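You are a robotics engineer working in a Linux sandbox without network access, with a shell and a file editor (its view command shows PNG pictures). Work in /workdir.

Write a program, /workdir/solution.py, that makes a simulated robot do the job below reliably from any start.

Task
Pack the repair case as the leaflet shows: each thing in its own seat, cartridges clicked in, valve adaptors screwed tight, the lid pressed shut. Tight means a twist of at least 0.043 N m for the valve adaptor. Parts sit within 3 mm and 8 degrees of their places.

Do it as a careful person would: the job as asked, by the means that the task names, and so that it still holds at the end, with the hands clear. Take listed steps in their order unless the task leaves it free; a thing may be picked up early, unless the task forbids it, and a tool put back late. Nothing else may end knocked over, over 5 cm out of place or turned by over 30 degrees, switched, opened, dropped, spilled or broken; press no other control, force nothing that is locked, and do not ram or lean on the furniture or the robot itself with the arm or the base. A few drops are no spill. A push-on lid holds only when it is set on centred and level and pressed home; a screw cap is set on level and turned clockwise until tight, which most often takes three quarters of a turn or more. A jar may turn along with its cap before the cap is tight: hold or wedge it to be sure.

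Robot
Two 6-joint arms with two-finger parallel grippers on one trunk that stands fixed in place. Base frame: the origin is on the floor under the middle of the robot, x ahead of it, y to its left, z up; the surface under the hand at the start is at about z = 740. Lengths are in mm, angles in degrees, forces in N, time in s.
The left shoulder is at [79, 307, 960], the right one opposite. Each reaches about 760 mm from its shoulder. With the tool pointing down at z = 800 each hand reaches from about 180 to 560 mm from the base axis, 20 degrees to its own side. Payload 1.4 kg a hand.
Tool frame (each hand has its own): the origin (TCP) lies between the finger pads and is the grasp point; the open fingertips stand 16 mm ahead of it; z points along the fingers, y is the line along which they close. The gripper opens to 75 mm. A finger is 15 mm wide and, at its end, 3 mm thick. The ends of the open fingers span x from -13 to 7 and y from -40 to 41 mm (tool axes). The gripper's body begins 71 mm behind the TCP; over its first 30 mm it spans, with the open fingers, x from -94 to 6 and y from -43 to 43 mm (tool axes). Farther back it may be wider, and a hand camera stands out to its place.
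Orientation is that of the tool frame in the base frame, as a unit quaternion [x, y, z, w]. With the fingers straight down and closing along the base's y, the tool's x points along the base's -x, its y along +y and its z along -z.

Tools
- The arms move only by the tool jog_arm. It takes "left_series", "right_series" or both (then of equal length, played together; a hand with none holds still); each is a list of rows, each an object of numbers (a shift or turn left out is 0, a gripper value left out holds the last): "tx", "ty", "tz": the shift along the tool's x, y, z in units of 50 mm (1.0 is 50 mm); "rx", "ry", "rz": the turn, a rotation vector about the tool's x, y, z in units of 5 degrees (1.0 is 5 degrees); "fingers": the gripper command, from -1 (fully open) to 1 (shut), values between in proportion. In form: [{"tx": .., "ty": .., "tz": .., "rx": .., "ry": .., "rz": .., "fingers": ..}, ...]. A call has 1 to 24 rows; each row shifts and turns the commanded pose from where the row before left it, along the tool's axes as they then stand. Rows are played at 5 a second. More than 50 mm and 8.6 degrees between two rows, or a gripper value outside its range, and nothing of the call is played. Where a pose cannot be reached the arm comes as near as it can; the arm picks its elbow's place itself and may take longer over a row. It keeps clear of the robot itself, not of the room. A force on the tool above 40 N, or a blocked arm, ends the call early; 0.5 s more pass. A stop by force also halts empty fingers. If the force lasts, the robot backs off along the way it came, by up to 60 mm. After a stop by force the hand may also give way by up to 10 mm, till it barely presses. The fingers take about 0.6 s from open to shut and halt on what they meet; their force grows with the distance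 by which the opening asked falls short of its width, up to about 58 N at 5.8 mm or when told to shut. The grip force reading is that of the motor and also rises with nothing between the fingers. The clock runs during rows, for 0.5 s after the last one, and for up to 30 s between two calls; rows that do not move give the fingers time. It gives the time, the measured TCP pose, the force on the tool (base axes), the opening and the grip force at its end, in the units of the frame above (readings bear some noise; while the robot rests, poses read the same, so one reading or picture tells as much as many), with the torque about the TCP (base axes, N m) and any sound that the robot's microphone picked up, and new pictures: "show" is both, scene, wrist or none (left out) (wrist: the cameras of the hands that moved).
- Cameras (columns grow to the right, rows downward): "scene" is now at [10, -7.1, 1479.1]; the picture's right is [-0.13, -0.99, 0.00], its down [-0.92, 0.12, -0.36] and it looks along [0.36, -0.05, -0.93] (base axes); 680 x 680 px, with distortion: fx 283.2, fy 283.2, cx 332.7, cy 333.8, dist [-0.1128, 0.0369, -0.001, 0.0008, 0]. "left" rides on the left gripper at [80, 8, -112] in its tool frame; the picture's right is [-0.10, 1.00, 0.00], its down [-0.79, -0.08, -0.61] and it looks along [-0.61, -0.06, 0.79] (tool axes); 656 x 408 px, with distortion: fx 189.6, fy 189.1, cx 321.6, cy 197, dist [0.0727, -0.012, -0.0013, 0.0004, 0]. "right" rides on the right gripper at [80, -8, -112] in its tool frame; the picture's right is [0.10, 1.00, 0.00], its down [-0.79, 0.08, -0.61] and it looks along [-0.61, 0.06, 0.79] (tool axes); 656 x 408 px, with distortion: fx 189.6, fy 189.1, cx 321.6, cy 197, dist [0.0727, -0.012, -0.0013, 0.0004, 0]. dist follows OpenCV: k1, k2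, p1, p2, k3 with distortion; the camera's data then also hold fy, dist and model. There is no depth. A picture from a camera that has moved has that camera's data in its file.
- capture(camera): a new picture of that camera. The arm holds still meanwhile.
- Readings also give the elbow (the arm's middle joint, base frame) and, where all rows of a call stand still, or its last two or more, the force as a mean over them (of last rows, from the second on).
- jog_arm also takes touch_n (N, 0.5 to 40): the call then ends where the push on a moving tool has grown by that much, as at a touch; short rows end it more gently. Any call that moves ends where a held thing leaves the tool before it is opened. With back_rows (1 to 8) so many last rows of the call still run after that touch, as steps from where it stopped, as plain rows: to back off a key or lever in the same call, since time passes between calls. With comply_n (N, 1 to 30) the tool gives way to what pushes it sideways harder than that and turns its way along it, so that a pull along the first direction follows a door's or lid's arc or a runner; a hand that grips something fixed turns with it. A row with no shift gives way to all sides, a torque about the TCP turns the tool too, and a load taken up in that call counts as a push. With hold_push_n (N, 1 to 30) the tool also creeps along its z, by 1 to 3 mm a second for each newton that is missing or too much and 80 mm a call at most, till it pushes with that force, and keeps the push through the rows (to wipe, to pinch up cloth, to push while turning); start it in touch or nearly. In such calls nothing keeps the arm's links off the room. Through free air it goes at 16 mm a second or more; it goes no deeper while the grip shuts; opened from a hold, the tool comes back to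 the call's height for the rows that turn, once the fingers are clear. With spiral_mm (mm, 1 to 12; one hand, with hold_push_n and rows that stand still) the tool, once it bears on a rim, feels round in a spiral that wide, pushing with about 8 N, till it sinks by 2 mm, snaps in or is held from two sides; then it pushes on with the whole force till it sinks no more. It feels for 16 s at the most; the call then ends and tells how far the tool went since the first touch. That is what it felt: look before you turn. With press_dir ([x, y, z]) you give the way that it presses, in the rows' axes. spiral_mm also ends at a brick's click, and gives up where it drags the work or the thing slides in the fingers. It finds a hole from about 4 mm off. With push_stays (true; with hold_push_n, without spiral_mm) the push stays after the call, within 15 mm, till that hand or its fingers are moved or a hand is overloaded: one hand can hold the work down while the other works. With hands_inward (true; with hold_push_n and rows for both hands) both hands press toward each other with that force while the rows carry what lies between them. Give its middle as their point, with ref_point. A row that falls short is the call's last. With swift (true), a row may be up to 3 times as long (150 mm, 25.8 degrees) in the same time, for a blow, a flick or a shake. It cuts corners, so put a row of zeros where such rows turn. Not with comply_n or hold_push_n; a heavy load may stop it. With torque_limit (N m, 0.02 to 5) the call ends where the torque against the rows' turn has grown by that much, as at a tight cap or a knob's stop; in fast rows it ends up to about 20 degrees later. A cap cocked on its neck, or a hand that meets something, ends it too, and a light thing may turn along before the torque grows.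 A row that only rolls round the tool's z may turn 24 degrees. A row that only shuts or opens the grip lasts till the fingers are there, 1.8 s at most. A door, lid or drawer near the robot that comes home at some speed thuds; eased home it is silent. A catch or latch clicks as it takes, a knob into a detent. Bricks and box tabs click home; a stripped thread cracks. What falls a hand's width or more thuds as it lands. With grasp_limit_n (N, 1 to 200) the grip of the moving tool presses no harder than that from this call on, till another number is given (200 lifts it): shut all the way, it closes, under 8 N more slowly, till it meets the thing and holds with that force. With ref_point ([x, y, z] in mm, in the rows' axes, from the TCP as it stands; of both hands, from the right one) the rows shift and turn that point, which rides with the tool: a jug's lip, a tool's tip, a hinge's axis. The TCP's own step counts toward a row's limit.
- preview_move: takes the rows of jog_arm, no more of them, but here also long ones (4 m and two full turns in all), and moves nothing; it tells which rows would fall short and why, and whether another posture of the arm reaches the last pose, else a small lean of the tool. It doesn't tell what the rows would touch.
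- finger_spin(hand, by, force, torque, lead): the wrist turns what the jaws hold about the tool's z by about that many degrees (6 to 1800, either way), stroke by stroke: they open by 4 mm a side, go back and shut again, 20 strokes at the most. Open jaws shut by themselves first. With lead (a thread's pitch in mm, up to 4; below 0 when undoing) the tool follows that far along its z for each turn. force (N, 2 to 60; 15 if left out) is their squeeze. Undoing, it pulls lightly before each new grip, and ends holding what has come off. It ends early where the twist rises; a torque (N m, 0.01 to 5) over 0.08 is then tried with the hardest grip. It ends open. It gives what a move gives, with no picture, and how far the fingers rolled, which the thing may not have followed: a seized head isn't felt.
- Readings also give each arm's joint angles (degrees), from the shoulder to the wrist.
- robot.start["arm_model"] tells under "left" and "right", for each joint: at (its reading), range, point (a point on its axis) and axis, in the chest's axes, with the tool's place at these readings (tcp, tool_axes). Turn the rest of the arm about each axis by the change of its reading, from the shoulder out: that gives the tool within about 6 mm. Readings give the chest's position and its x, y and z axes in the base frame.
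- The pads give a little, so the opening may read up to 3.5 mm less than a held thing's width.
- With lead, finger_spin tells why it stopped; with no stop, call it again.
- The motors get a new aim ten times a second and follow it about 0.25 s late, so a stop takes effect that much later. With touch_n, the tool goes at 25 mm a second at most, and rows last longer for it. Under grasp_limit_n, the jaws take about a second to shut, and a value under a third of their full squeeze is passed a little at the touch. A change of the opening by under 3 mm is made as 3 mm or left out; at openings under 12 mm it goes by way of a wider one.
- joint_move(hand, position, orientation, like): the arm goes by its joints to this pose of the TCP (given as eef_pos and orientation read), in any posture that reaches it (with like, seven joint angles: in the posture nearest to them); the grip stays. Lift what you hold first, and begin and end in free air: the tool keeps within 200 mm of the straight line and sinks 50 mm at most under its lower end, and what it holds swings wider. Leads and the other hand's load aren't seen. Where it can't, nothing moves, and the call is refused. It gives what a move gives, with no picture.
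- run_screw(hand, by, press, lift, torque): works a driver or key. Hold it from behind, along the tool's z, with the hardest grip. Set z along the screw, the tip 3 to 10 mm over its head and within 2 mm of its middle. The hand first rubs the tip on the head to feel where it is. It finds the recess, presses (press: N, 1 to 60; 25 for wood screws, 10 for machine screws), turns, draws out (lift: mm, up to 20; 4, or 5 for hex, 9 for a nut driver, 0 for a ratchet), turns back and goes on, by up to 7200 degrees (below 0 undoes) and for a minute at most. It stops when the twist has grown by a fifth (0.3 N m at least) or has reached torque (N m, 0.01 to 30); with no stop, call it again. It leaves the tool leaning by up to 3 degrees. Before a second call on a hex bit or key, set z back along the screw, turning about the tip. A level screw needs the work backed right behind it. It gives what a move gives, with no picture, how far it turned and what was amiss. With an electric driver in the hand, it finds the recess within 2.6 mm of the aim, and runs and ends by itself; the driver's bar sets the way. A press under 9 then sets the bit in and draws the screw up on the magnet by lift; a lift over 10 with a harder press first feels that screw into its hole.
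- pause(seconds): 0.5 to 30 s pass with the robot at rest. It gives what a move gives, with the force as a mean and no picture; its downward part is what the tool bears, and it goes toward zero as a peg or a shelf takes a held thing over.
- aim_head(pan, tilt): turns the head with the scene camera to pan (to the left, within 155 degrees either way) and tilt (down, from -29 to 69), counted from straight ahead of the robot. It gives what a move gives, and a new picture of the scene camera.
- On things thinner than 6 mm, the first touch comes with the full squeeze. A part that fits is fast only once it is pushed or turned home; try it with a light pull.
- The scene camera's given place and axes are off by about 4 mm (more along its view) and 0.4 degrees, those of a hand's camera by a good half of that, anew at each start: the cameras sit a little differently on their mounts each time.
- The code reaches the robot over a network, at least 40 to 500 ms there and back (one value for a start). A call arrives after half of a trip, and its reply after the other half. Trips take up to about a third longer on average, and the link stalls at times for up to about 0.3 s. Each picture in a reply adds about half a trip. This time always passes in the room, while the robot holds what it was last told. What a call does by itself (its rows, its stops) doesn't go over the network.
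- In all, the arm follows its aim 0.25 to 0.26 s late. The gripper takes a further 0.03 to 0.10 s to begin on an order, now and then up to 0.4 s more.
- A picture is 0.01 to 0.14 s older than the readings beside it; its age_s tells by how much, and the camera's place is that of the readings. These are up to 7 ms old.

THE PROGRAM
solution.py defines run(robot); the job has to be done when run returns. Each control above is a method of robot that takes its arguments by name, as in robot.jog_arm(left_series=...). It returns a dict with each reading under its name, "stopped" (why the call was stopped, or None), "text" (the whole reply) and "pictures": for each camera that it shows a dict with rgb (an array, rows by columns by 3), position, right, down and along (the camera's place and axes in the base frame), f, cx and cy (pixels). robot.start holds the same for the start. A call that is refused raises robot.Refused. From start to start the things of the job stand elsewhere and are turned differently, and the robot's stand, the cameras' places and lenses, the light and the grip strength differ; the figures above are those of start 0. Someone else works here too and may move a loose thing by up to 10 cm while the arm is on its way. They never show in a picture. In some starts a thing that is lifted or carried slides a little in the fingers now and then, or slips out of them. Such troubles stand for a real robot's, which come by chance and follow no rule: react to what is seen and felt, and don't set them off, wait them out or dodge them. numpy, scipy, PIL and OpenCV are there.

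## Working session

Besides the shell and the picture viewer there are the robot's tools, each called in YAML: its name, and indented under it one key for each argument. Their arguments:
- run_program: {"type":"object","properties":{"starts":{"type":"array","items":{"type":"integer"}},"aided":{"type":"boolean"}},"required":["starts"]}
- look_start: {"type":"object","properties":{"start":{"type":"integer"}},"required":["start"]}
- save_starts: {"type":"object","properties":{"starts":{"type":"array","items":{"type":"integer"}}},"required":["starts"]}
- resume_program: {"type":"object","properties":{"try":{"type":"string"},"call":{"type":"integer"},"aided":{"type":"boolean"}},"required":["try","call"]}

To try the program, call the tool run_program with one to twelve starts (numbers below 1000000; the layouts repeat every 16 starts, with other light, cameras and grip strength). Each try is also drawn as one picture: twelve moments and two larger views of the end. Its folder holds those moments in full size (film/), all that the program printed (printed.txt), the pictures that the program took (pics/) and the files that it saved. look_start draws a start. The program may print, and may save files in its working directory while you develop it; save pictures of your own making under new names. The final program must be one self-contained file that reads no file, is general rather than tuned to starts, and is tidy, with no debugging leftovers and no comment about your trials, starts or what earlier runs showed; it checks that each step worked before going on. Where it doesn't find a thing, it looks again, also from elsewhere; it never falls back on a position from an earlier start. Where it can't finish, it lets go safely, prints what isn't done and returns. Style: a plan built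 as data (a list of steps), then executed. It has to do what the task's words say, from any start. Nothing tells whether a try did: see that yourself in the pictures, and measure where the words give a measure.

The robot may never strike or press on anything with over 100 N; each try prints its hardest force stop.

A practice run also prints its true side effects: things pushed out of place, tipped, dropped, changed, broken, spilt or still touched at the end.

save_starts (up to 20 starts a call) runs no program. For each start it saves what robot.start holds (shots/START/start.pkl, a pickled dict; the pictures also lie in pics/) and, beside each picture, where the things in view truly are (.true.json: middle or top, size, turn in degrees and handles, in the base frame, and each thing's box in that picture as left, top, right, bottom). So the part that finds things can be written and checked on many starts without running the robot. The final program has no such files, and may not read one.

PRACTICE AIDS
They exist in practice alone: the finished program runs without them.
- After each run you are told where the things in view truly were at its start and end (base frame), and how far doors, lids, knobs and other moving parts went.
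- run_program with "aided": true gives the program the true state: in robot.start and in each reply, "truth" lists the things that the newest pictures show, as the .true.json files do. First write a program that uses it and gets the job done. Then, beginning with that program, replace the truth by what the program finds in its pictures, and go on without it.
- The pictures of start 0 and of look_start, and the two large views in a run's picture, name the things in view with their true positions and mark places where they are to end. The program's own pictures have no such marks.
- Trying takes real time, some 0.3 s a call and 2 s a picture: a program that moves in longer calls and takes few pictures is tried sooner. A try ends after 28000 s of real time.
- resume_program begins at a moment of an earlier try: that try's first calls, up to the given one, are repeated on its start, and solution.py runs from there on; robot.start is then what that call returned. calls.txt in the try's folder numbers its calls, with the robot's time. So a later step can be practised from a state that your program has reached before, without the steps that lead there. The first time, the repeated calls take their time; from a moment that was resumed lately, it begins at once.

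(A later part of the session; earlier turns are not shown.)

```bash
cd /workdir; cat src/e_match.py src/f_case.py src/g_parts.py
```

```text
# ---------------------------------------------------------------- matching drawings to pictures

TONES = np.array([[0.33, 0.34, 0.33], [0.6, -0.6, 0], [0.3, 0.3, -0.6]], np.float32)


def band(rgb, weight, blur):
    """The detail of an image at one scale, as brightness and two colour differences, with shade taken out."""
    fine, wide = (smoothed(rgb, weight, sigma) @ TONES.T for sigma in (blur, 2.5 * blur + 2))
    return (fine - wide) / (np.maximum(wide[..., :1], 0) + 14)


@dataclass
class Match:
    view: np.ndarray
    score: float = 0.0
    count: int = 0
    information: np.ndarray = field(default_factory=lambda: np.zeros((6, 6)))


def compare(picture, paint, view, blur):
    """The drawn and the real detail round a thing, or None where too little of it shows."""
    drawing = paint(picture, view, int(8 + 4 * blur))
    if drawing is None or min(drawing.cover.shape) < 8:
        return None
    weight = (~picture.hidden[drawing.window]).astype(np.float32)
    want = band(cv2.GaussianBlur(drawing.colour, (0, 0), 0.8), weight, blur)
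    glare = np.asarray(drawing.glare)[..., None]
    real = band(np.where(glare, drawing.colour, picture.rgb[drawing.window]), weight, blur)
    usable = (grown(1 - weight, 1 + int(blur)) == 0) & (grown(drawing.cover, 1 + int(blur)) > 0)
    return (drawing, want, real, usable) if usable.sum() > 25 else None


def slide(picture, paint, view, blur, reach):
    """Turn the line of sight by up to `reach` pixels, to where the drawing fits the picture best."""
    found = compare(picture, paint, view, blur)
    if found is None:
        return view
    drawing, want, _, usable = found
    visible = (~picture.hidden).astype(np.float32)
    whole = band(picture.rgb, visible, blur) * visible[..., None]
    rows, columns = drawing.window
    area = cv2.copyMakeBorder(whole, *[reach] * 4, cv2.BORDER_CONSTANT)
    area = area[rows.start:rows.stop + 2 * reach, columns.start:columns.stop + 2 * reach]
    overlap = cv2.matchTemplate(area, want * usable[..., None], cv2.TM_CCORR)
    energy = cv2.matchTemplate((area ** 2).sum(2), usable.astype(np.float32), cv2.TM_CCORR)
    best = np.array(cv2.minMaxLoc(overlap / np.sqrt(energy + 0.3 * (want[usable] ** 2).sum()))[3]) - reach
    middle = np.argwhere(usable).mean(0)[::-1] + [columns.start, rows.start]
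    before, after = (ray / norm(ray) for ray in picture.rays([middle, middle + best]))
    return pose(turn=cv2.Rodrigues(np.cross(before, after))[0]) @ view


def match(picture, paint, view, spread, blurs, anchor=None):
    """Move a thing's pose in the camera's frame till its drawing lies on the picture.

    `spread` holds how far it may stray from `anchor` in each of its own six freedoms.
    """
    anchor = view if anchor is None else anchor
    prior = np.diag(1 / np.asarray(spread, float) ** 2)
    nudges = [from_six(0.01 * unit) for unit in np.eye(6)]
    result = Match(view)
    for blur in blurs:
        found = compare(picture, paint, view, blur)
        if found is None:
            return Match(view)
        drawing, want, real, usable = found
        slope = np.stack(np.gradient(want, axis=(1, 0)), -1)
        strength = np.sqrt((slope ** 2).sum((2, 3)))
        depth = np.where(drawing.depth > 0, drawing.depth, grown(drawing.depth, 4))
        chosen = np.argwhere(usable & (depth > 0) & (strength > 0.12 * np.percentile(strength[usable], 95)))
        if len(chosen) < 20:
            return Match(view)
        stride = 1 + len(chosen) // 9000
        rows, columns = chosen[::stride].T
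        corner = np.array([drawing.window[1].start, drawing.window[0].start])
        points = carry(inverse(view), picture.rays(np.stack([columns, rows], 1) + corner) * depth[rows, columns, None])
        here = picture.pixels(carry(view, points))
        motion = np.stack([picture.pixels(carry(view @ nudge, points)) - here for nudge in nudges], -1) / 0.01
        jacobian = slope[rows, columns] @ motion
        wanted = want[rows, columns]
        weight = np.ones((len(rows), 1))
        for _ in range(8):
            got = sample(real, picture.pixels(carry(view, points)) - corner)
            gain = math.sqrt((weight * got ** 2).sum() / (weight * wanted ** 2).sum() + 1e-9)
            error = got / gain - wanted
            size = (error ** 2).sum(1, keepdims=True)
            noise = np.median(size) + 1e-5
            weight = 1 / (1 + size / (4 * noise))
            weighted = (jacobian * weight[..., None]).reshape(-1, 6) * stride / (noise * (6 + 8 * blur ** 2))
            information = weighted.T @ jacobian.reshape(-1, 6)
            pull = weighted.T @ error.ravel() + prior @ to_six(inverse(anchor) @ view)
            view = view @ from_six(-np.linalg.solve(information + prior, pull))
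        score = (got * wanted).sum() / math.sqrt((got ** 2).sum() * (wanted ** 2).sum() + 1e-9)
        result = Match(view, float(score), len(chosen), information)
    return result


def measured(picture, mesh, guess, spread, blurs, axes=None, reach=0, backdrop=None):
    """The pose of a mesh that is near a guess, and how well it fits. `spread` counts along `axes`, from its middle."""
    corners = mesh.corners()
    middle = pose(carry(guess, (corners.min(0) + corners.max(0)) / 2), axes)
    paint = painter(mesh.moved(inverse(middle) @ guess), backdrop)
    anchor = picture.view_of(middle)
    found = match(picture, paint, slide(picture, paint, anchor, blurs[0], reach) if reach else anchor, spread, blurs, anchor)
    return picture.camera @ found.view @ inverse(middle) @ guess, found.score


def creases(picture):
    """Where the picture changes from row to row, whatever the colours on either side."""
    detail = band(picture.rgb, np.ones(picture.hidden.shape, np.float32), 0.7)
    strength = cv2.GaussianBlur(norm(np.gradient(detail, axis=0)), (5, 1), 1.2)
    strength = strength / (strength + 0.03)
    return strength - cv2.GaussianBlur(strength, (1, 11), 0, sigmaY=2)


class Imprint:
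    """How a held thing looked to the hand's camera, to tell later whether it has shifted in the fingers."""

    def __init__(self, picture, mesh):
        drawing = draw(picture, mesh.moved(inverse(picture.camera)), fine=1)
        area = np.zeros_like(picture.hidden)
        area[drawing.window] = grown(drawing.cover, 2) > 0
        area[:8], area[-8:] = False, False
        self.rows, self.columns = np.nonzero(area & ~picture.hidden)
        self.values = creases(picture)[self.rows, self.columns]

    def likeness(self, picture):
        """How well it fits a picture when it is shifted by -7 to 7 rows."""
        values = creases(picture)[self.rows + np.arange(-7, 8)[:, None], self.columns]
        return values @ self.values / (norm(values) * norm(self.values) + 1e-9)

    def fits(self, picture):
        likeness = self.likeness(picture)
        return likeness[7] > max(0.1, likeness.max() - 0.12)


# ---------------------------------------------------------------- the case

CASE_HALF = (144.0, 87.0)
FLOOR, WALL_TOP, WALL_THICK = 6.0, 14.4, 2.8
CASE_GREY, BLACK = (130, 130, 130), (42, 42, 42)
LEVER_SEATS = [(-75.9, -1.9), (-75.9, 29.1), (-75.9, 60.0)]
CLIP_XS, CLIP_YS = (24.1, 60.1), (57.3, 19.2)
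PAD_SEATS = [(36.1, -49.9), (62.0, -49.9)]
CELL_SEATS = [(117.8, 63.9), (117.8, 37.0)]
STUDS = [(120.6, 7.7), (120.6, -22.9)]
TAPE_SEAT, TIN_SEAT, KEY_SEAT = (-107.8, -50.8), (-51.9, -50.9), (-1.85, -53.8)
HEAD_SEAT, GLUE_SEAT, CHALK_SEAT = (91.9, -20.9), (93.0, -59.9), (123.9, -61.9)


def case_mesh():
    def ring(place, inner, top, thick=2.6):
        return tube(inner, inner + thick, (FLOOR, top), CASE_GREY).moved(shift(*place))

    half_x, half_y = (half - WALL_THICK for half in CASE_HALF)
    wall = fence(half_x, half_y, WALL_THICK, (1.5, WALL_TOP), CASE_GREY)
    inner = (np.abs(wall.quads[..., :2]).max(1) < [half_x + 0.1, half_y + 0.1]).all(1)
    wall.quads[inner, :, 2] = np.maximum(wall.quads[inner, :, 2], FLOOR)
    clip = joined([box((-3.6, 3.6), ys, (FLOOR, top), BLACK)
                   for ys, top in (((-12.15, 12.15), 7.6), ((12.15, 14.05), 21.6), ((-14.05, -12.15), 21.6))])
    parts = [wall, ring(TAPE_SEAT, 0, 15.6, 10.9), ring(TIN_SEAT, 19.6, 10.5), ring(KEY_SEAT, 0, 19.8, 3.7),
             ring(HEAD_SEAT, 9.7, 13.1), ring(GLUE_SEAT, 10.6, 13.0)]
    parts += [fence(52.7, 8.7, 2.55, (FLOOR, 10.1), CASE_GREY).moved(shift(*seat)) for seat in LEVER_SEATS]
    parts += [fence(6.25, 21.85, 2.55, (FLOOR, 10.5), CASE_GREY).moved(shift(*seat)) for seat in PAD_SEATS]
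    parts += [clip.moved(shift(x, y)) for x in CLIP_XS for y in CLIP_YS]
    parts += [ring(seat, 6.75, 15.0) for seat in (*CELL_SEATS, CHALK_SEAT)]
    parts += [ring(seat, 0, 8.5, 5.5) for seat in STUDS]
    parts += [tube(0, 2.35, (8.5, 17.5), (165, 165, 165)).moved(shift(*seat)) for seat in STUDS]
    mesh = joined(parts)
    return mesh.only(mesh.normals[:, 2] > -0.5)


def stamp(heights, mesh, corner, scale=1, base=0.0):
    """Raise a map of heights to the top of a mesh. Rows run along y and columns along x."""
    tops = mesh.quads[..., 2].max(1) - base
    faces = np.flatnonzero(mesh.normals[:, 2] > 0.05)
    layer = np.zeros_like(heights)
    for face in faces[np.argsort(tops[faces])]:
        outline = np.rint((mesh.quads[face, :, :2] - corner) * scale * 16).astype(np.int32)
        cv2.fillConvexPoly(layer, outline, float(tops[face]), cv2.LINE_8, 4)
    np.maximum(heights, layer, out=heights)


def case_painter(mesh):
    """A function that paints the case on the bench, with its floor darker near the ribs."""
    corner, heights = np.array([-160, -100]), np.zeros((800, 1280), np.float32)
    stamp(heights, mesh, corner, 4, FLOOR)
    shade = np.exp(-0.35 * cv2.GaussianBlur(np.minimum(heights / 4, 1), (0, 0), 12)
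                   - 0.55 * cv2.GaussianBlur(np.minimum(heights / 12, 1), (0, 0), 17))
    sight_lines = {}

    def paint(picture, view, margin):
        drawing = draw(picture, mesh.moved(view), margin)
        if drawing is None:
            return None
        lens = picture.matrix.tobytes()
        if lens not in sight_lines:
            sight_lines[lens] = picture.rays(picture.grid()).reshape(picture.rgb.shape).astype(np.float32)
        eye = inverse(view).astype(np.float32)
        rays = sight_lines[lens][drawing.window] @ eye[:3, :3].T
        depth = (FLOOR - eye[2, 3]) / np.minimum(rays[..., 2], -1e-3)
        spots = eye[:2, 3] + rays[..., :2] * depth[..., None]
        inside = (np.abs(spots) < np.subtract(CASE_HALF, 0.5)).all(2)
        floor = sample(shade, (spots - corner) * 4)[..., None] * np.float32(CASE_GREY)
        ground = np.where(inside[..., None], floor, 0.8 * BENCH_COLOUR)
        drawing.colour = (drawing.colour + (1 - drawing.cover[..., None]) * ground).astype(np.float32)
        visible = inside & ~picture.hidden[drawing.window]
        if visible.any():
            drawing.colour *= np.median(picture.rgb[drawing.window][visible] / drawing.colour[visible], 0)
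        drawing.depth = np.where((drawing.depth == 0) & inside, depth, drawing.depth).astype(np.float32)
        drawing.cover = np.maximum(drawing.cover, inside).astype(np.float32)
        return drawing
    return paint


CASE_MESH = case_mesh()
CASE_SHELL = box(*((-half - 2, half + 2) for half in CASE_HALF), (0, WALL_TOP), CASE_GREY, 20)
paint_case = case_painter(CASE_MESH)


# ---------------------------------------------------------------- the things to pack

ALONG_X = turn_y(90)
ROUND = tuple(range(0, 360, 15))
LID_TOP = 38.0
LID_SHELL = box((-140.5, 140.5), (-83.5, 83.5), (0, LID_TOP), CASE_GREY, 20)


def lever_mesh(colour):
    def bar(*sections):
        return loft([(x, -7, 0, -half, half) for x, half in sections], colour).moved(ALONG_X)

    def ridge(start, end, half, top):
        return loft([(7, start, end, -half, half), (top - 1, start, end, -half, half),
                     (top, start + 0.8, end - 0.8, 0.8 - half, half - 0.8)], colour)

    hole = lathe([(4.7, 7, None), (3.3, 7, colour), (3.3, 0, np.multiply(colour, 0.45))], 12).moved(shift(-41.9))
    return joined([bar((-51.8, 5.8), (-49.2, 7.8), (-45.2, 7.8)), bar((-38.6, 7.8), (45.5, 7.8), (51.8, 4.7)), hole,
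                   *(box((-45.2, -38.6), ys, (0, 7), colour) for ys in ((3.3, 7.8), (-7.8, -3.3))),
                   ridge(-29, 29.7, 4.5, 11.7), ridge(45.2, 52, 4.8, 11.7)])


def turned(*outline):
    """A turned body that starts on its axis or at its bore."""
    return lathe([(*outline[0], None), *outline[1:]], sides=max(16, int(1.4 * max(row[0] for row in outline))))


def part_meshes():
    soot, slate, steel, white = (28, 29, 29), (50, 49, 49), (140, 140, 138), (200, 195, 190)
    brass, dull_brass, amber, rust = (190, 152, 70), (125, 100, 38), (150, 118, 32), (148, 74, 56)
    green, card = (48, 112, 58), (90, 65, 44)
    blocks = [box((x - 5.8, x + 5.8), (-4.6, 4.6), (5.5, 15), rust) for x in (-13.9, 0, 13.9)]
    return {
        "rim tape": turned((12, 0), (20.7, 0, soot), (20.7, 16, soot), (13, 16, slate), (12, 16, (165, 125, 92)), (12, 0, card)),
        "patch tin": turned((0, 0), (18.5, 0, steel), (18.5, 11, (120, 120, 120)), (19.2, 11, green), (19.2, 17, green), (0, 17, green)),
        "spoke key": turned((4.4, 0), (14.7, 0, steel), (14.7, 12, (105, 108, 106)), (4.4, 12, (150, 150, 150)), (4.4, 0, soot)),
        "brake pad": joined([box((-20.8, 20.8), (-5.3, 5.3), (0, 5.5), steel), *blocks]),
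        "glue pot": turned((0, 0), (9.7, 0, amber), (9.7, 20, amber), (6.8, 21.6, amber), (6.8, 31, white), (0, 31, white)),
        "chalk": turned((0, 0), (5.7, 0, white), (5.7, 30, white), (0, 30, white)),
        "inflator head": turned((0, 0), (8.5, 0, soot), (8.5, 14, (75, 20, 16)), (10, 14, soot), (10, 21.6, soot), (5, 21.6, slate),
                                (5, 30, (95, 74, 22)), (0, 30, brass)),
        "lamp cell": turned((0, 0), (5.7, 0, soot), (5.7, 19.5, soot), (5.7, 28.5, dull_brass), (1.9, 28.5, brass), (1.9, 30, white),
                            (0, 30, white)),
        "cartridge": turned((0, -44), (5.5, -42.5, steel), (9.3, -38.5, steel), (10.7, -33, steel), (10.7, -23, steel),
                            (10.7, 9.7, (165, 82, 28)), (10.7, 16, steel), (9, 23, steel), (4, 30, steel), (4, 44, steel),
                            (0, 44, steel)).moved(shift(z=11) @ ALONG_X),
        "valve adaptor": turned((0, 6), (3, 6, soot), (3, 0, (60, 45, 15)), (7.1, 0, dull_brass), (7.1, 11, (160, 128, 50)),
                                (3.4, 11, (160, 128, 50)), (3.4, 20, (160, 128, 50)), (0, 20, brass)),
        "lid": joined([box((-44, 44), (-7, 7), (54, 62), BLACK),
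                       *(box(xs, (-7, 7), (LID_TOP, 54), BLACK) for xs in ((-44, -36), (36, 44)))]),
        "green lever": lever_mesh((45, 112, 62)), "yellow lever": lever_mesh((180, 140, 40)), "blue lever": lever_mesh((55, 85, 155)),
    }


@dataclass(eq=False)
class Kind:
    """A sort of thing. Its frame has the origin in the middle of its underside and x along its length.

    The fingertips end `tips` over its underside, and it sinks by `rim` into its seat. `spins` are the turns
    that leave it the same, and `holds` the places along it, each with a turn, where the fingers may take it.
    """
    name: str
    width: float
    tips: float
    rim: float
    seats: list
    spins: tuple = ROUND
    holds: tuple = ((0, 0),)
    grip: float = 40.0
    topples: bool = False
    ribbed: bool = False
    ledge: float = 0.0
    clear: tuple = ()

    def __post_init__(self):
        self.mesh = MESHES[self.name]
        self.bulk = joined([self.mesh, *self.clear])
        self.outline = np.unique(self.bulk.corners().round(1), axis=0)
        self.centre = (self.mesh.corners().min(0) + self.mesh.corners().max(0)) / 2
        self.size, self.span = np.ptp(self.outline, axis=0), np.ptp(self.mesh.corners(), axis=0).max()

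    def width_for(self, grasp):
        """How wide it is between the fingers of tool poses in its own frame."""
        return np.where((np.abs(grasp[..., 0, 1]) > 0.7) & (self.spins != ROUND), self.size[0], self.width)

    def rests(self):
        """The ways it can rest on the bench."""
        return [np.eye(4)] + [shift(-self.centre[2], 0, self.size[0] / 2 + 0.2) @ ALONG_X] * self.topples


def seats_at(places, z=FLOOR, yaw=0):
    return [shift(x, y, z) @ turn_z(yaw) for x, y in places]


def both_ways(*places):
    return tuple(itertools.product(places, (0, 180)))


MESHES = part_meshes()
KINDS = {kind.name: kind for kind in (
    *(Kind(f"{colour} lever", 16, 9.5, 4.1, seats_at([seat]), (0,), both_ways(0, -10, 10, -20, 20), ribbed=True)
      for colour, seat in zip(("green", "yellow", "blue"), LEVER_SEATS)),
    Kind("cartridge", 22, 4.5, 14, seats_at([(42.1, y) for y in CLIP_YS], 7.6), (0,), ((-2.5, 0), (2.5, 180)), 60),
    Kind("spoke key", 30, 4, 13.8, seats_at([KEY_SEAT])),
    Kind("patch tin", 39, 7, 4.5, seats_at([TIN_SEAT])),
    Kind("rim tape", 42, 5, 9.6, seats_at([TAPE_SEAT]), grip=10),
    Kind("brake pad", 11, 6.5, 4.5, seats_at(PAD_SEATS, yaw=90), (0, 180), ((0, 0), (-13, 0), (13, 0), (0, 90))),
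    Kind("valve adaptor", 15, 3.5, 9, seats_at(STUDS, 8.5), topples=True),
    Kind("lamp cell", 12, 12, 9, seats_at(CELL_SEATS), topples=True),
    Kind("inflator head", 21, 10.5, 7.1, seats_at([HEAD_SEAT]), topples=True),
    Kind("chalk", 12, 12, 9, seats_at([CHALK_SEAT]), grip=30, topples=True),
    Kind("glue pot", 20, 10, 7, seats_at([GLUE_SEAT]), grip=30, topples=True),
    Kind("lid", 14, LID_TOP + 0.5, WALL_TOP - FLOOR, seats_at([(0, 0)]), (0, 180), grip=60, ledge=LID_TOP, clear=(LID_SHELL,)),
)}


@dataclass(eq=False)
class Thing:
    kind: Kind
    pose: np.ndarray
    seat: np.ndarray = None

    @property
    def mesh(self):
        return self.kind.mesh.moved(self.pose)

    @property
    def bulk(self):
        return self.kind.bulk.moved(self.pose)

    @property
    def centre(self):
        return carry(self.pose, self.kind.centre)

    @property
    def lying(self):
        return lean_of(self.pose) > 45

    @property
    def round(self):
        """Whether a turn on the bench leaves it the same."""
        return self.kind.spins == ROUND and not self.lying

    def headings(self, step):
        return [0] if self.round else range(0, 180 if len(self.kind.spins) == 2 else 360, step)

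    def turned(self, angle):
        return Thing(self.kind, pose(self.centre) @ turn_z(angle) @ pose(-self.centre) @ self.pose)
```

```bash
cd /workdir; cat src/g_search.py src/h_arm.py
```

```text
# ---------------------------------------------------------------- finding things in a picture

STRANGE = 1.35
COARSE = 4


def contrast(rgb):
    """How colours differ from the bench's, with hue counting more than brightness."""
    return (np.sqrt(np.maximum(rgb, 0), dtype=np.float32) - np.sqrt(BENCH_COLOUR)) @ (TONES * np.float32([[1], [2], [2]])).T


def evened(picture):
    """The contrast of a picture against the bench, with uneven light taken out."""
    rgb = cv2.GaussianBlur(picture.rgb, (0, 0), 0.5)
    hue = norm(contrast(rgb * BENCH_COLOUR.sum() / (rgb.sum(2, keepdims=True) + 1)))
    bare = (hue < 1.4) & (rgb[..., 1] > 45)
    for sigma in (40, 14, 9):
        ground = smoothed(rgb, (bare & ~picture.hidden).astype(np.float32) + 1e-4 * (hue < 1.4), sigma)
        result = contrast(rgb * BENCH_COLOUR / np.maximum(ground, 0.4 * BENCH_COLOUR))
        bare = grown((norm(result) > 1.5).astype(np.uint8), 1) == 0
    return result


def from_above(picture, image, z=BENCH_Z):
    """An image as a coarse map of the bench, and which of the map's places are within the picture."""
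    rows, columns = np.mgrid[:MAP_SHAPE[0]:COARSE, :MAP_SHAPE[1]:COARSE]
    places = np.stack([columns + MAP_CORNER[0], rows + MAP_CORNER[1], np.full(rows.shape, z)], -1)
    return sample(image, picture.pixels(carry(inverse(picture.camera), places))), picture.frames(places)


def find_case(picture):
    """The pose of the case: of the grey oblongs with bench round them, the one that its drawing fits best."""
    colours, shown = from_above(picture, picture.rgb, BENCH_Z + FLOOR)
    hue = (colours[..., 1:].mean(2) - colours[..., 0]) / (colours.mean(2) + 10)
    grey = np.where(shown, np.clip(1 - np.abs(hue) / 0.13, -1, 1) * np.clip(colours.mean(2) / 90, 0, 1), 0).astype(np.float32)
    grey[shown & (colours.min(2) > 170)] = -0.3
    around = np.mgrid[:1, -184:185:COARSE, -184:185:COARSE][::-1, 0].transpose(1, 2, 0)
    candidates = []
    for yaw in range(0, 180, 4):
        outside = (np.abs(carry(turn_z(-yaw), around)[..., :2]) - CASE_HALF).max(2)
        fit = cv2.filter2D(grey, -1, ((outside < 0) - 2.0 * (outside > 4) * (outside < 24)).astype(np.float32))
        _, best, _, place = cv2.minMaxLoc(fit)
        candidates.append((best, yaw, MAP_CORNER + np.multiply(place, COARSE)))
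    _, yaw, place = max(candidates, key=lambda candidate: candidate[0])
    found = max((match(picture, paint_case, picture.view_of(shift(*place, BENCH_Z) @ turn_z(yaw + flip)),
                       [15, 15, 0.1, 0.05, 0.05, 6], (2.5, 1.6, 1.0, 0.7)) for flip in (0, 180)), key=lambda each: each.score)
    return picture.camera @ found.view if found.score > 0.5 else None


def looks_of(kind):
    """The ways a kind may look: steel shines or not, and the tin's label points anywhere."""
    if kind.name == "patch tin":
        label = box((-17, 17), (-5, 5), (17, 19), (205, 210, 195))
        return [joined([kind.mesh, label.moved(turn_z(yaw))]) for yaw in range(0, 180, 30)]
    return [kind.mesh.polished(gain) for gain in {"spoke key": (0.7, 1, 1.45), "cartridge": (0.7, 1.2)}.get(kind.name, (1,))]


@dataclass
class Find:
    """A guess at what a patch of a picture shows: how much of its contrast that explains, and how alike the two are."""
    thing: Thing
    look: Mesh
    gain: float = 0.0
    likeness: float = 0.0


class Search:
    """Explains the patches of a picture that differ from the bench by things, the plainest first."""

    def __init__(self, picture, known, beyond=False):
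        self.picture, self.contrast = picture.without(known, 1), evened(picture)
        deck = picture.without([DECK]).hidden & ~picture.hidden
        strange, shown = from_above(picture, norm(self.contrast) * ~self.picture.hidden + 9 * deck)
        strange = ((strange > STRANGE) | ~shown).astype(np.uint8)
        lumps, cores = (cv2.morphologyEx(strange, cv2.MORPH_OPEN, disc(radius)) for radius in (3, 10))
        labels = cv2.connectedComponents(lumps)[1]
        self.bulky = grown((np.isin(labels, labels[cores > 0]) * lumps), 1) > 0
        labels = cv2.connectedComponents(np.uint8(~self.bulky), connectivity=4)[1]
        self.top = (labels == np.bincount(labels[~self.bulky], minlength=1).argmax()) & ~(self.bulky | beyond)
        places = picture.at_height(picture.grid(), BENCH_Z)[:, :2].reshape(picture.height, picture.width, 2)
        self.on_top = sample(np.pad(self.top, 1).astype(np.float32), (places - MAP_CORNER) / COARSE + 1) > 0.5

    def patches(self):
        """The pixels of each patch that is not explained yet."""
        strong = (norm(self.contrast) > STRANGE) & self.on_top & ~self.picture.hidden
        count, labels, boxes, _ = cv2.connectedComponentsWithStats(grown(strong.astype(np.uint8), 1))
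        for label in range(1, count):
            left, top, width, height = boxes[label, :4]
            window = np.s_[top:top + height, left:left + width]
            pixels = np.argwhere((labels[window] == label) & strong[window])[:, ::-1] + [left, top]
            if len(pixels) > 7:
                yield pixels

    def fit(self, thing, look, reach):
        """Draw a thing, and slide the drawing by up to `reach` pixels to where it explains most."""
        picture = self.picture
        drawing = draw(picture, look.moved(picture.view_of(thing.pose)), 3, 2)
        if drawing is None or drawing.cover.sum() < 4:
            return Find(thing, look)
        want = contrast(cv2.GaussianBlur(drawing.colour + (1 - drawing.cover[..., None]) * BENCH_COLOUR, (0, 0), 0.9))
        rows, columns = (np.arange(span.start - reach, span.stop + reach) for span in drawing.window)
        inside = ((rows >= 0) & (rows < picture.height))[:, None] & (columns >= 0) & (columns < picture.width)
        area = np.ix_(np.clip(rows, 0, picture.height - 1), np.clip(columns, 0, picture.width - 1))
        visible = ~picture.hidden[area] & inside
        real, weight = self.contrast[area] * visible[..., None], (visible & self.on_top[area]).astype(np.float32)
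        overlap = cv2.matchTemplate(real * weight[..., None], want, cv2.TM_CCORR)
        energy = cv2.matchTemplate(weight, (want ** 2).sum(2), cv2.TM_CCORR)
        energy = np.maximum(energy, 0.6 * (want ** 2).sum())
        scale = np.clip(overlap / energy, 0.7, 1.2)
        _, gain, _, (column, row) = cv2.minMaxLoc(scale * (2 * overlap - scale * energy))
        near = real[row:row + want.shape[0], column:column + want.shape[1]][grown(drawing.cover, 2) > 0]
        pixel = picture.pixels(carry(inverse(picture.camera), thing.centre)) + [column - reach, row - reach]
        moved = pose(picture.at_height(pixel, thing.centre[2])[0] - thing.centre) @ thing.pose
        return Find(Thing(thing.kind, moved), look, gain, overlap[row, column] / math.sqrt(energy[row, column] * (near ** 2).sum() + 1e-6))

    def best_fit(self, kind, pixels):
        """The way a kind has to lie to explain a patch best."""
        def best(thing, turns, looks, reach):
            return max((self.fit(thing.turned(turn), look, reach) for turn in turns for look in looks), key=lambda find: find.gain)

        finds = []
        for rest in kind.rests():
            centre = carry(rest, kind.centre)
            thing = Thing(kind, pose(self.picture.at_height(np.median(pixels, 0), BENCH_Z + centre[2])[0] - centre) @ rest)
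            find = best(thing, thing.headings(15 if kind.size[0] > 60 else 30), looks_of(kind), 2 + int(np.ptp(pixels, axis=0).max() / 2))
            for turns in [(0,)] if thing.round else [(0, -7, 7, 180), (0, -3, 3)]:
                find = best(find.thing, turns, [find.look], 3)
            finds.append(find)
        return max(finds, key=lambda find: find.gain)

    def right_way_round(self, thing):
        """A long thing as it is or end for end, whichever fits the picture better."""
        return max(thing, thing.turned(180), key=lambda way: measured(
            self.picture, way.kind.mesh, way.pose, [4, 4, 0.1, 0.05, 0.05, 4], (1.6, 1.0, 0.7))[1])

    def things(self, wanted, middle=(0, 0), radius=np.inf):
        """Find as many as show of a list of kinds, at the patches that come within a radius of a place."""
        wanted, fits, found = list(wanted), {}, []
        while True:
            choices = []
            for pixels, kind in itertools.product(self.patches(), dict.fromkeys(wanted)):
                key, places = (pixels.tobytes(), kind), self.picture.at_height(pixels[::1 + len(pixels) // 100], BENCH_Z + 8)[:, :2]
                if key not in fits and norm(places - middle[:2]).min() < radius:
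                    if 0.3 * kind.span < np.ptp(places, axis=0).max() < 300:
                        fits[key] = self.best_fit(kind, pixels)
                if key in fits and fits[key].likeness > 0.76:
                    choices.append((fits[key].gain * fits[key].likeness ** 2, key))
            if not choices:
                return found
            find = fits.pop(max(choices, key=lambda choice: choice[0])[1])
            mark("find", kind=find.thing.kind.name, likeness=find.likeness, place=find.thing.centre)
            find.thing = self.right_way_round(find.thing) if len(find.thing.kind.spins) == 1 else find.thing
            found.append(find)
            wanted.remove(find.thing.kind)
            self.picture = self.picture.without([find.thing.mesh])
            fits = {key: other for key, other in fits.items() if norm(other.thing.centre - find.thing.centre) > 70}


# ---------------------------------------------------------------- the arms

FINGER = loft([(z, back, front, 0.3, thick) for z, back, front, thick in (
    (15, -5.3, 2, 1.1), (12.5, -7.2, 6.8, 2), (3.9, -15.2, 5.5, 4.8), (-9, -24, 5, 7.2),
    (-26, -35, 6, 12.8), (-46, -50, 6, 21.6), (-59, -59, 7, 24))], (50, 50, 50), 8)
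PALM = joined([box((-94, 12), (-64, 64), (-104, -57), BLACK, 12), box((-80, -6), (-36, 36), (-190, -104), BLACK, 12)])
FULL_OPENING = 75.0
SHOULDER, ROLL = 1, 5
TRAIL = np.array([0.45, 1.7, 0.9, 0.8, 0.8, 0.92])
KICK_GAIN = np.array([1.5, 1.5, 1.5, 2.7, 2.8, 2.6])
USUAL_PLAY = np.array([0.25, 0.0, 0.0, 0.2, 0.2, 0.1])
STIFFNESS = np.array([80.0, 80.0, 80.0, 10.0, 10.0, 10.0])


def fingers_mesh(opening):
    one = FINGER.moved(shift(y=opening / 2))
    return joined([one, one.moved(np.diag([1.0, -1, 1, 1]))])


class Arm:
    """One arm. `joints` are its true angles as far as they are known; `motors` are the readings it was told to reach."""

    def __init__(self, robot, side):
        self.robot, self.side = robot, side
        self.offsets, self.slack, self.play = np.zeros(6), np.zeros(6), USUAL_PLAY
        self.chest, self.frame, self.local_frames = np.eye(4), np.eye(4), []
        self.load, self.parked = None, False
        self.readings = read_joints(side, robot.start)
        self.motors, self.in_step = self.readings, False
        self.mount = inverse(tool_pose(side, self.readings)) @ Picture(robot.start["pictures"][side]).camera
        self.trail = {1: TRAIL, -1: TRAIL}
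        self.note(robot.start)

    @property
    def joints(self):
        return self.readings + self.slack + self.offsets

    @property
    def tool(self):
        return self.tool_at(self.joints)

    @property
    def tip_height(self):
        return lowest(self.tool, finger_spots(self.opening))

    def tool_at(self, joints):
        return self.frame @ tool_pose(self.side, joints)

    def solve(self, tools):
        return joints_for(self.side, inverse(self.frame) @ tools)

    def correct(self, change):
        """Take in that the hand, hereabouts, truly is elsewhere by a change of pose."""
        self.frame = change @ self.frame
        self.local_frames.insert(0, (self.tool[:2, 3], self.frame))

    def recall_frame(self, place):
        """Use the correction that was last made near a place, if there is one."""
        self.frame = next((frame for spot, frame in self.local_frames if norm(spot - place[:2]) < 110), self.chest)

    def note(self, reply):
        readings = read_joints(self.side, reply)
        self.slack = np.clip(self.slack + self.readings - readings, -self.play / 2, self.play / 2)
        self.readings, self.opening, self.reply = readings, reply[self.side + "_width"], reply
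        return reply

    def call(self, control, **arguments):
        try:
            return self.note(getattr(self.robot, control)(**arguments))
        except self.robot.Refused as refusal:
            raise Trouble(f"the robot refused {control}: {refusal}") from refusal

    def lose_step(self):
        self.motors, self.in_step = self.readings, False

    def regain_step(self):
        """Give the motors a known aim again. The hand has to be in free air."""
        if not self.in_step:
            angles = np.clip(self.readings, JOINT_RANGE[0] + 1, JOINT_RANGE[1] - 1)
            aim = tool_pose(self.side, angles)
            self.call("joint_move", hand=self.side, position=aim[:3, 3].tolist(), like=np.insert(angles, 2, 0).tolist(),
                      orientation=Rotation.from_matrix(aim[:3, :3]).as_quat().tolist())
            self.motors, self.in_step = angles, True

    def jog(self, rows, **options):
        reply = self.call("jog_arm", **{self.side + "_series": rows}, **options)
        if reply["stopped"] or any(words in reply["text"] for words in ("out of reach", "would meet")):
            self.lose_step()
            return False
        return True

    def send(self, aims, moving=True):
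        """Take the aim of the moving joints through true angles, one set a row. Tells whether all were played."""
        aims = np.where(moving, np.clip(np.asarray(aims) - self.offsets, *JOINT_RANGE), self.motors)
        aim, rows = tool_pose(self.side, self.motors), []
        for target in tool_pose(self.side, aims):
            whole = to_six(inverse(aim) @ target)
            for left in range(math.ceil(max(norm(whole[:3]) / 48, norm(whole[3:]) / 8.3, 0.1)), 0, -1):
                step = to_six(inverse(aim) @ target) / left
                rows.append(dict(zip(("tx", "ty", "tz", "rx", "ry", "rz"), (step / [50, 50, 50, 5, 5, 5]).tolist())))
                aim = aim @ from_six(step)
        self.motors = aims[-1]
        return all(self.jog(rows[first:first + 24]) for first in range(0, len(rows), 24))

    def relax(self):
        """Stop pushing against whatever is touched."""
        self.send([self.joints - self.slack])

    def friction(self, joints, ways):
        """How far the aim has to run ahead of joints that move the given ways. The shoulder's friction grows with the reach."""
        lead = np.where(ways > 0, self.trail[1], self.trail[-1])
        lead[..., SHOULDER] *= norm((tool_pose(self.side, joints) @ [-44, 0, -120, 1])[..., :2] - arm_base(self.side)[:2]) / 440
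        return lead

    def learn(self, ways, short):
        for way, trail in self.trail.items():
            self.trail[way] = np.clip(trail + 0.35 * np.clip(short, -0.9, 0.9) * (ways == way), 0.3 * TRAIL, 2 * TRAIL)

    def follow(self, path, firmly=False):
        """Move the joints along a path with the aim ahead by their friction, then let the aim rest on its end.

        Firmly, the shoulder ends with a push of some newtons on what may be in the way.
        """
        path = np.asarray(path)
        steps = np.diff(np.vstack([self.joints, path]), axis=0)
        ways = np.sign(steps) * (np.abs(steps) > 0.004)
        ends, lead = path + ways * self.play / 2, ways * self.friction(path, ways)
        last = ends[-1] + lead[-1] * (1 + firmly * np.eye(6)[SHOULDER])
        if not self.send([*(ends + lead), last, last, ends[-1]], ways.any(0)):
            return False
        if not firmly:
            moved = np.abs(steps[-5:].sum(0)) > 0.5
            self.learn(ways[-1] * moved, (path[-1] - self.joints) * ways[-1] * 0.7)
        return True

    def glide(self, goal, pace=4.0):
        """Move the tool straight to a pose, by about `pace` mm a row."""
        start = self.tool
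        whole = to_six(inverse(start) @ goal)
        count = max(5, math.ceil(max(norm(whole[:3]), 4 * norm(whole[3:])) / pace))
        shares = np.linspace(0, 1, count + 1)[1:]
        return self.follow(self.solve(np.array([between(start, goal, share * (1.6 - 0.6 * share)) for share in shares])))

    def nudge(self, change):
        """Turn some joints by a little, each with a short kick that frees it from its friction."""
        def kick(size):
            return np.minimum(KICK_GAIN * size, size + 1.6)

        ways, before = np.sign(change), self.readings
        wanted = np.abs(change + self.slack + ways * self.play / 2)
        self.send(before + self.offsets + ways * [self.friction(before, ways) + 0.22 + kick(wanted), wanted], ways != 0)
        self.learn(ways, kick(wanted) - kick(ways * (self.readings - before)))

    def change_to(self, point, goal, yaw=None):
        """The turns of the shoulder and the wrist that bring a point of the tool to a place, and the tool to a heading."""
        change, count = np.zeros(6), 3 if yaw is None else 4
        used, wanted = [SHOULDER, 3, 4, ROLL][:count], [0, 1, 2, 5][:count]
        for _ in range(3):
            tool = self.tool_at(self.joints + change)
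            miss = np.append(goal - carry(tool, point), wrapped((yaw or 0) - yaw_of(tool, 1)))[:count]
            slope = leverage(self.side, self.joints + change, point)[np.ix_(wanted, used)]
            change[used] += np.linalg.solve(slope.T @ slope + 0.02 * np.eye(count), slope.T @ miss)
        return change

    def trim(self, point, goal, yaw=None, aside=0.3, high=np.inf):
        """Set the wrist so that the shoulder alone would take a point of the tool to a place; the shoulder
        follows if the point is farther than `high` from it. Returns how far aside it was aimed at first."""
        levers, misses = norm(leverage(self.side, self.joints, point)[:3].T), []
        margins = np.array([np.inf, high / levers[SHOULDER], np.inf, aside / levers[3], aside / levers[4], 0.7 * aside])
        for _ in range(8):
            change = self.change_to(point, goal, yaw)
            misses.append(norm((change * np.maximum(levers, 1))[3:]))
            change = np.clip(change, -3, 3) * (np.abs(change) > margins)
            if not change.any():
                break
            self.nudge(change)
        return misses[0]

    def sink(self, point, gap, depth=0.0, firmly=False):
        """Lower a point of the tool by `gap` with the shoulder alone, then straight on by `depth`."""
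        slope = leverage(self.side, self.joints, point)
        first, second = np.eye(6)[SHOULDER] * -gap / slope[2, SHOULDER], np.zeros(6)
        second[[SHOULDER, 3, 4]] = np.linalg.solve(slope[:3, [SHOULDER, 3, 4]], [0, 0, -depth])
        second *= np.abs(second) > 0.15
        shares = np.linspace(0, 1, 5)[1:, None]
        return self.follow(self.joints + np.vstack([first * shares] + [first + second * shares] * bool(depth)), firmly)

    def raised(self, tool, gap):
        """The pose from which the shoulder alone lowers the tool by `gap`, to the given pose."""
        joints = self.solve(tool)
        return self.tool_at(joints + np.eye(6)[SHOULDER] * gap / leverage(self.side, joints)[2, SHOULDER])

    def touch_down(self, point, gap):
        """Lower a point of the tool till the hand rests on something, about `gap` below. Tells whether it does."""
        for stroke in (max(gap, 0) + 4, 10, 10):
            before = carry(self.tool, point)[2]
            self.sink(point, stroke, firmly=True)
            if before - carry(self.tool, point)[2] < stroke - 1:
                self.relax()
                return True
        return False

    def press(self, point, force, rows=4):
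        """Push with a point of the tool, by a force in the base frame's axes, and let off again.

        Returns what the robot told of the push.
        """
        bend = leverage(self.side, self.joints, point)[:3].T @ force * np.degrees(1) ** 2 / 1000 / STIFFNESS
        self.send(self.joints - self.slack + np.outer(np.minimum(np.arange(1, rows + 3) / rows, 1), bend))
        told, start = self.reply["text"], self.joints - self.slack
        self.send([start + bend / 2, start, start])
        return told

    def open_to(self, opening):
        self.jog([{"fingers": float(np.clip(1 - 2 * opening / FULL_OPENING, -1, 1))}])

    def shut(self, force):
        self.jog([{"fingers": 1.0}] + [{"tx": 0.0}] * 3, grasp_limit_n=force)

    def look(self, with_fingers=False):
        """A picture from the hand's camera, with the hand itself blanked out."""
        self.jog([{"tx": 0.0}], show="wrist")
        picture = Picture(self.reply["pictures"][self.side])
        picture.camera = self.tool @ self.mount
        parts = [PALM] if with_fingers else [PALM, fingers_mesh(self.opening)]
        return picture.without([part.moved(self.tool) for part in parts], 1)
```

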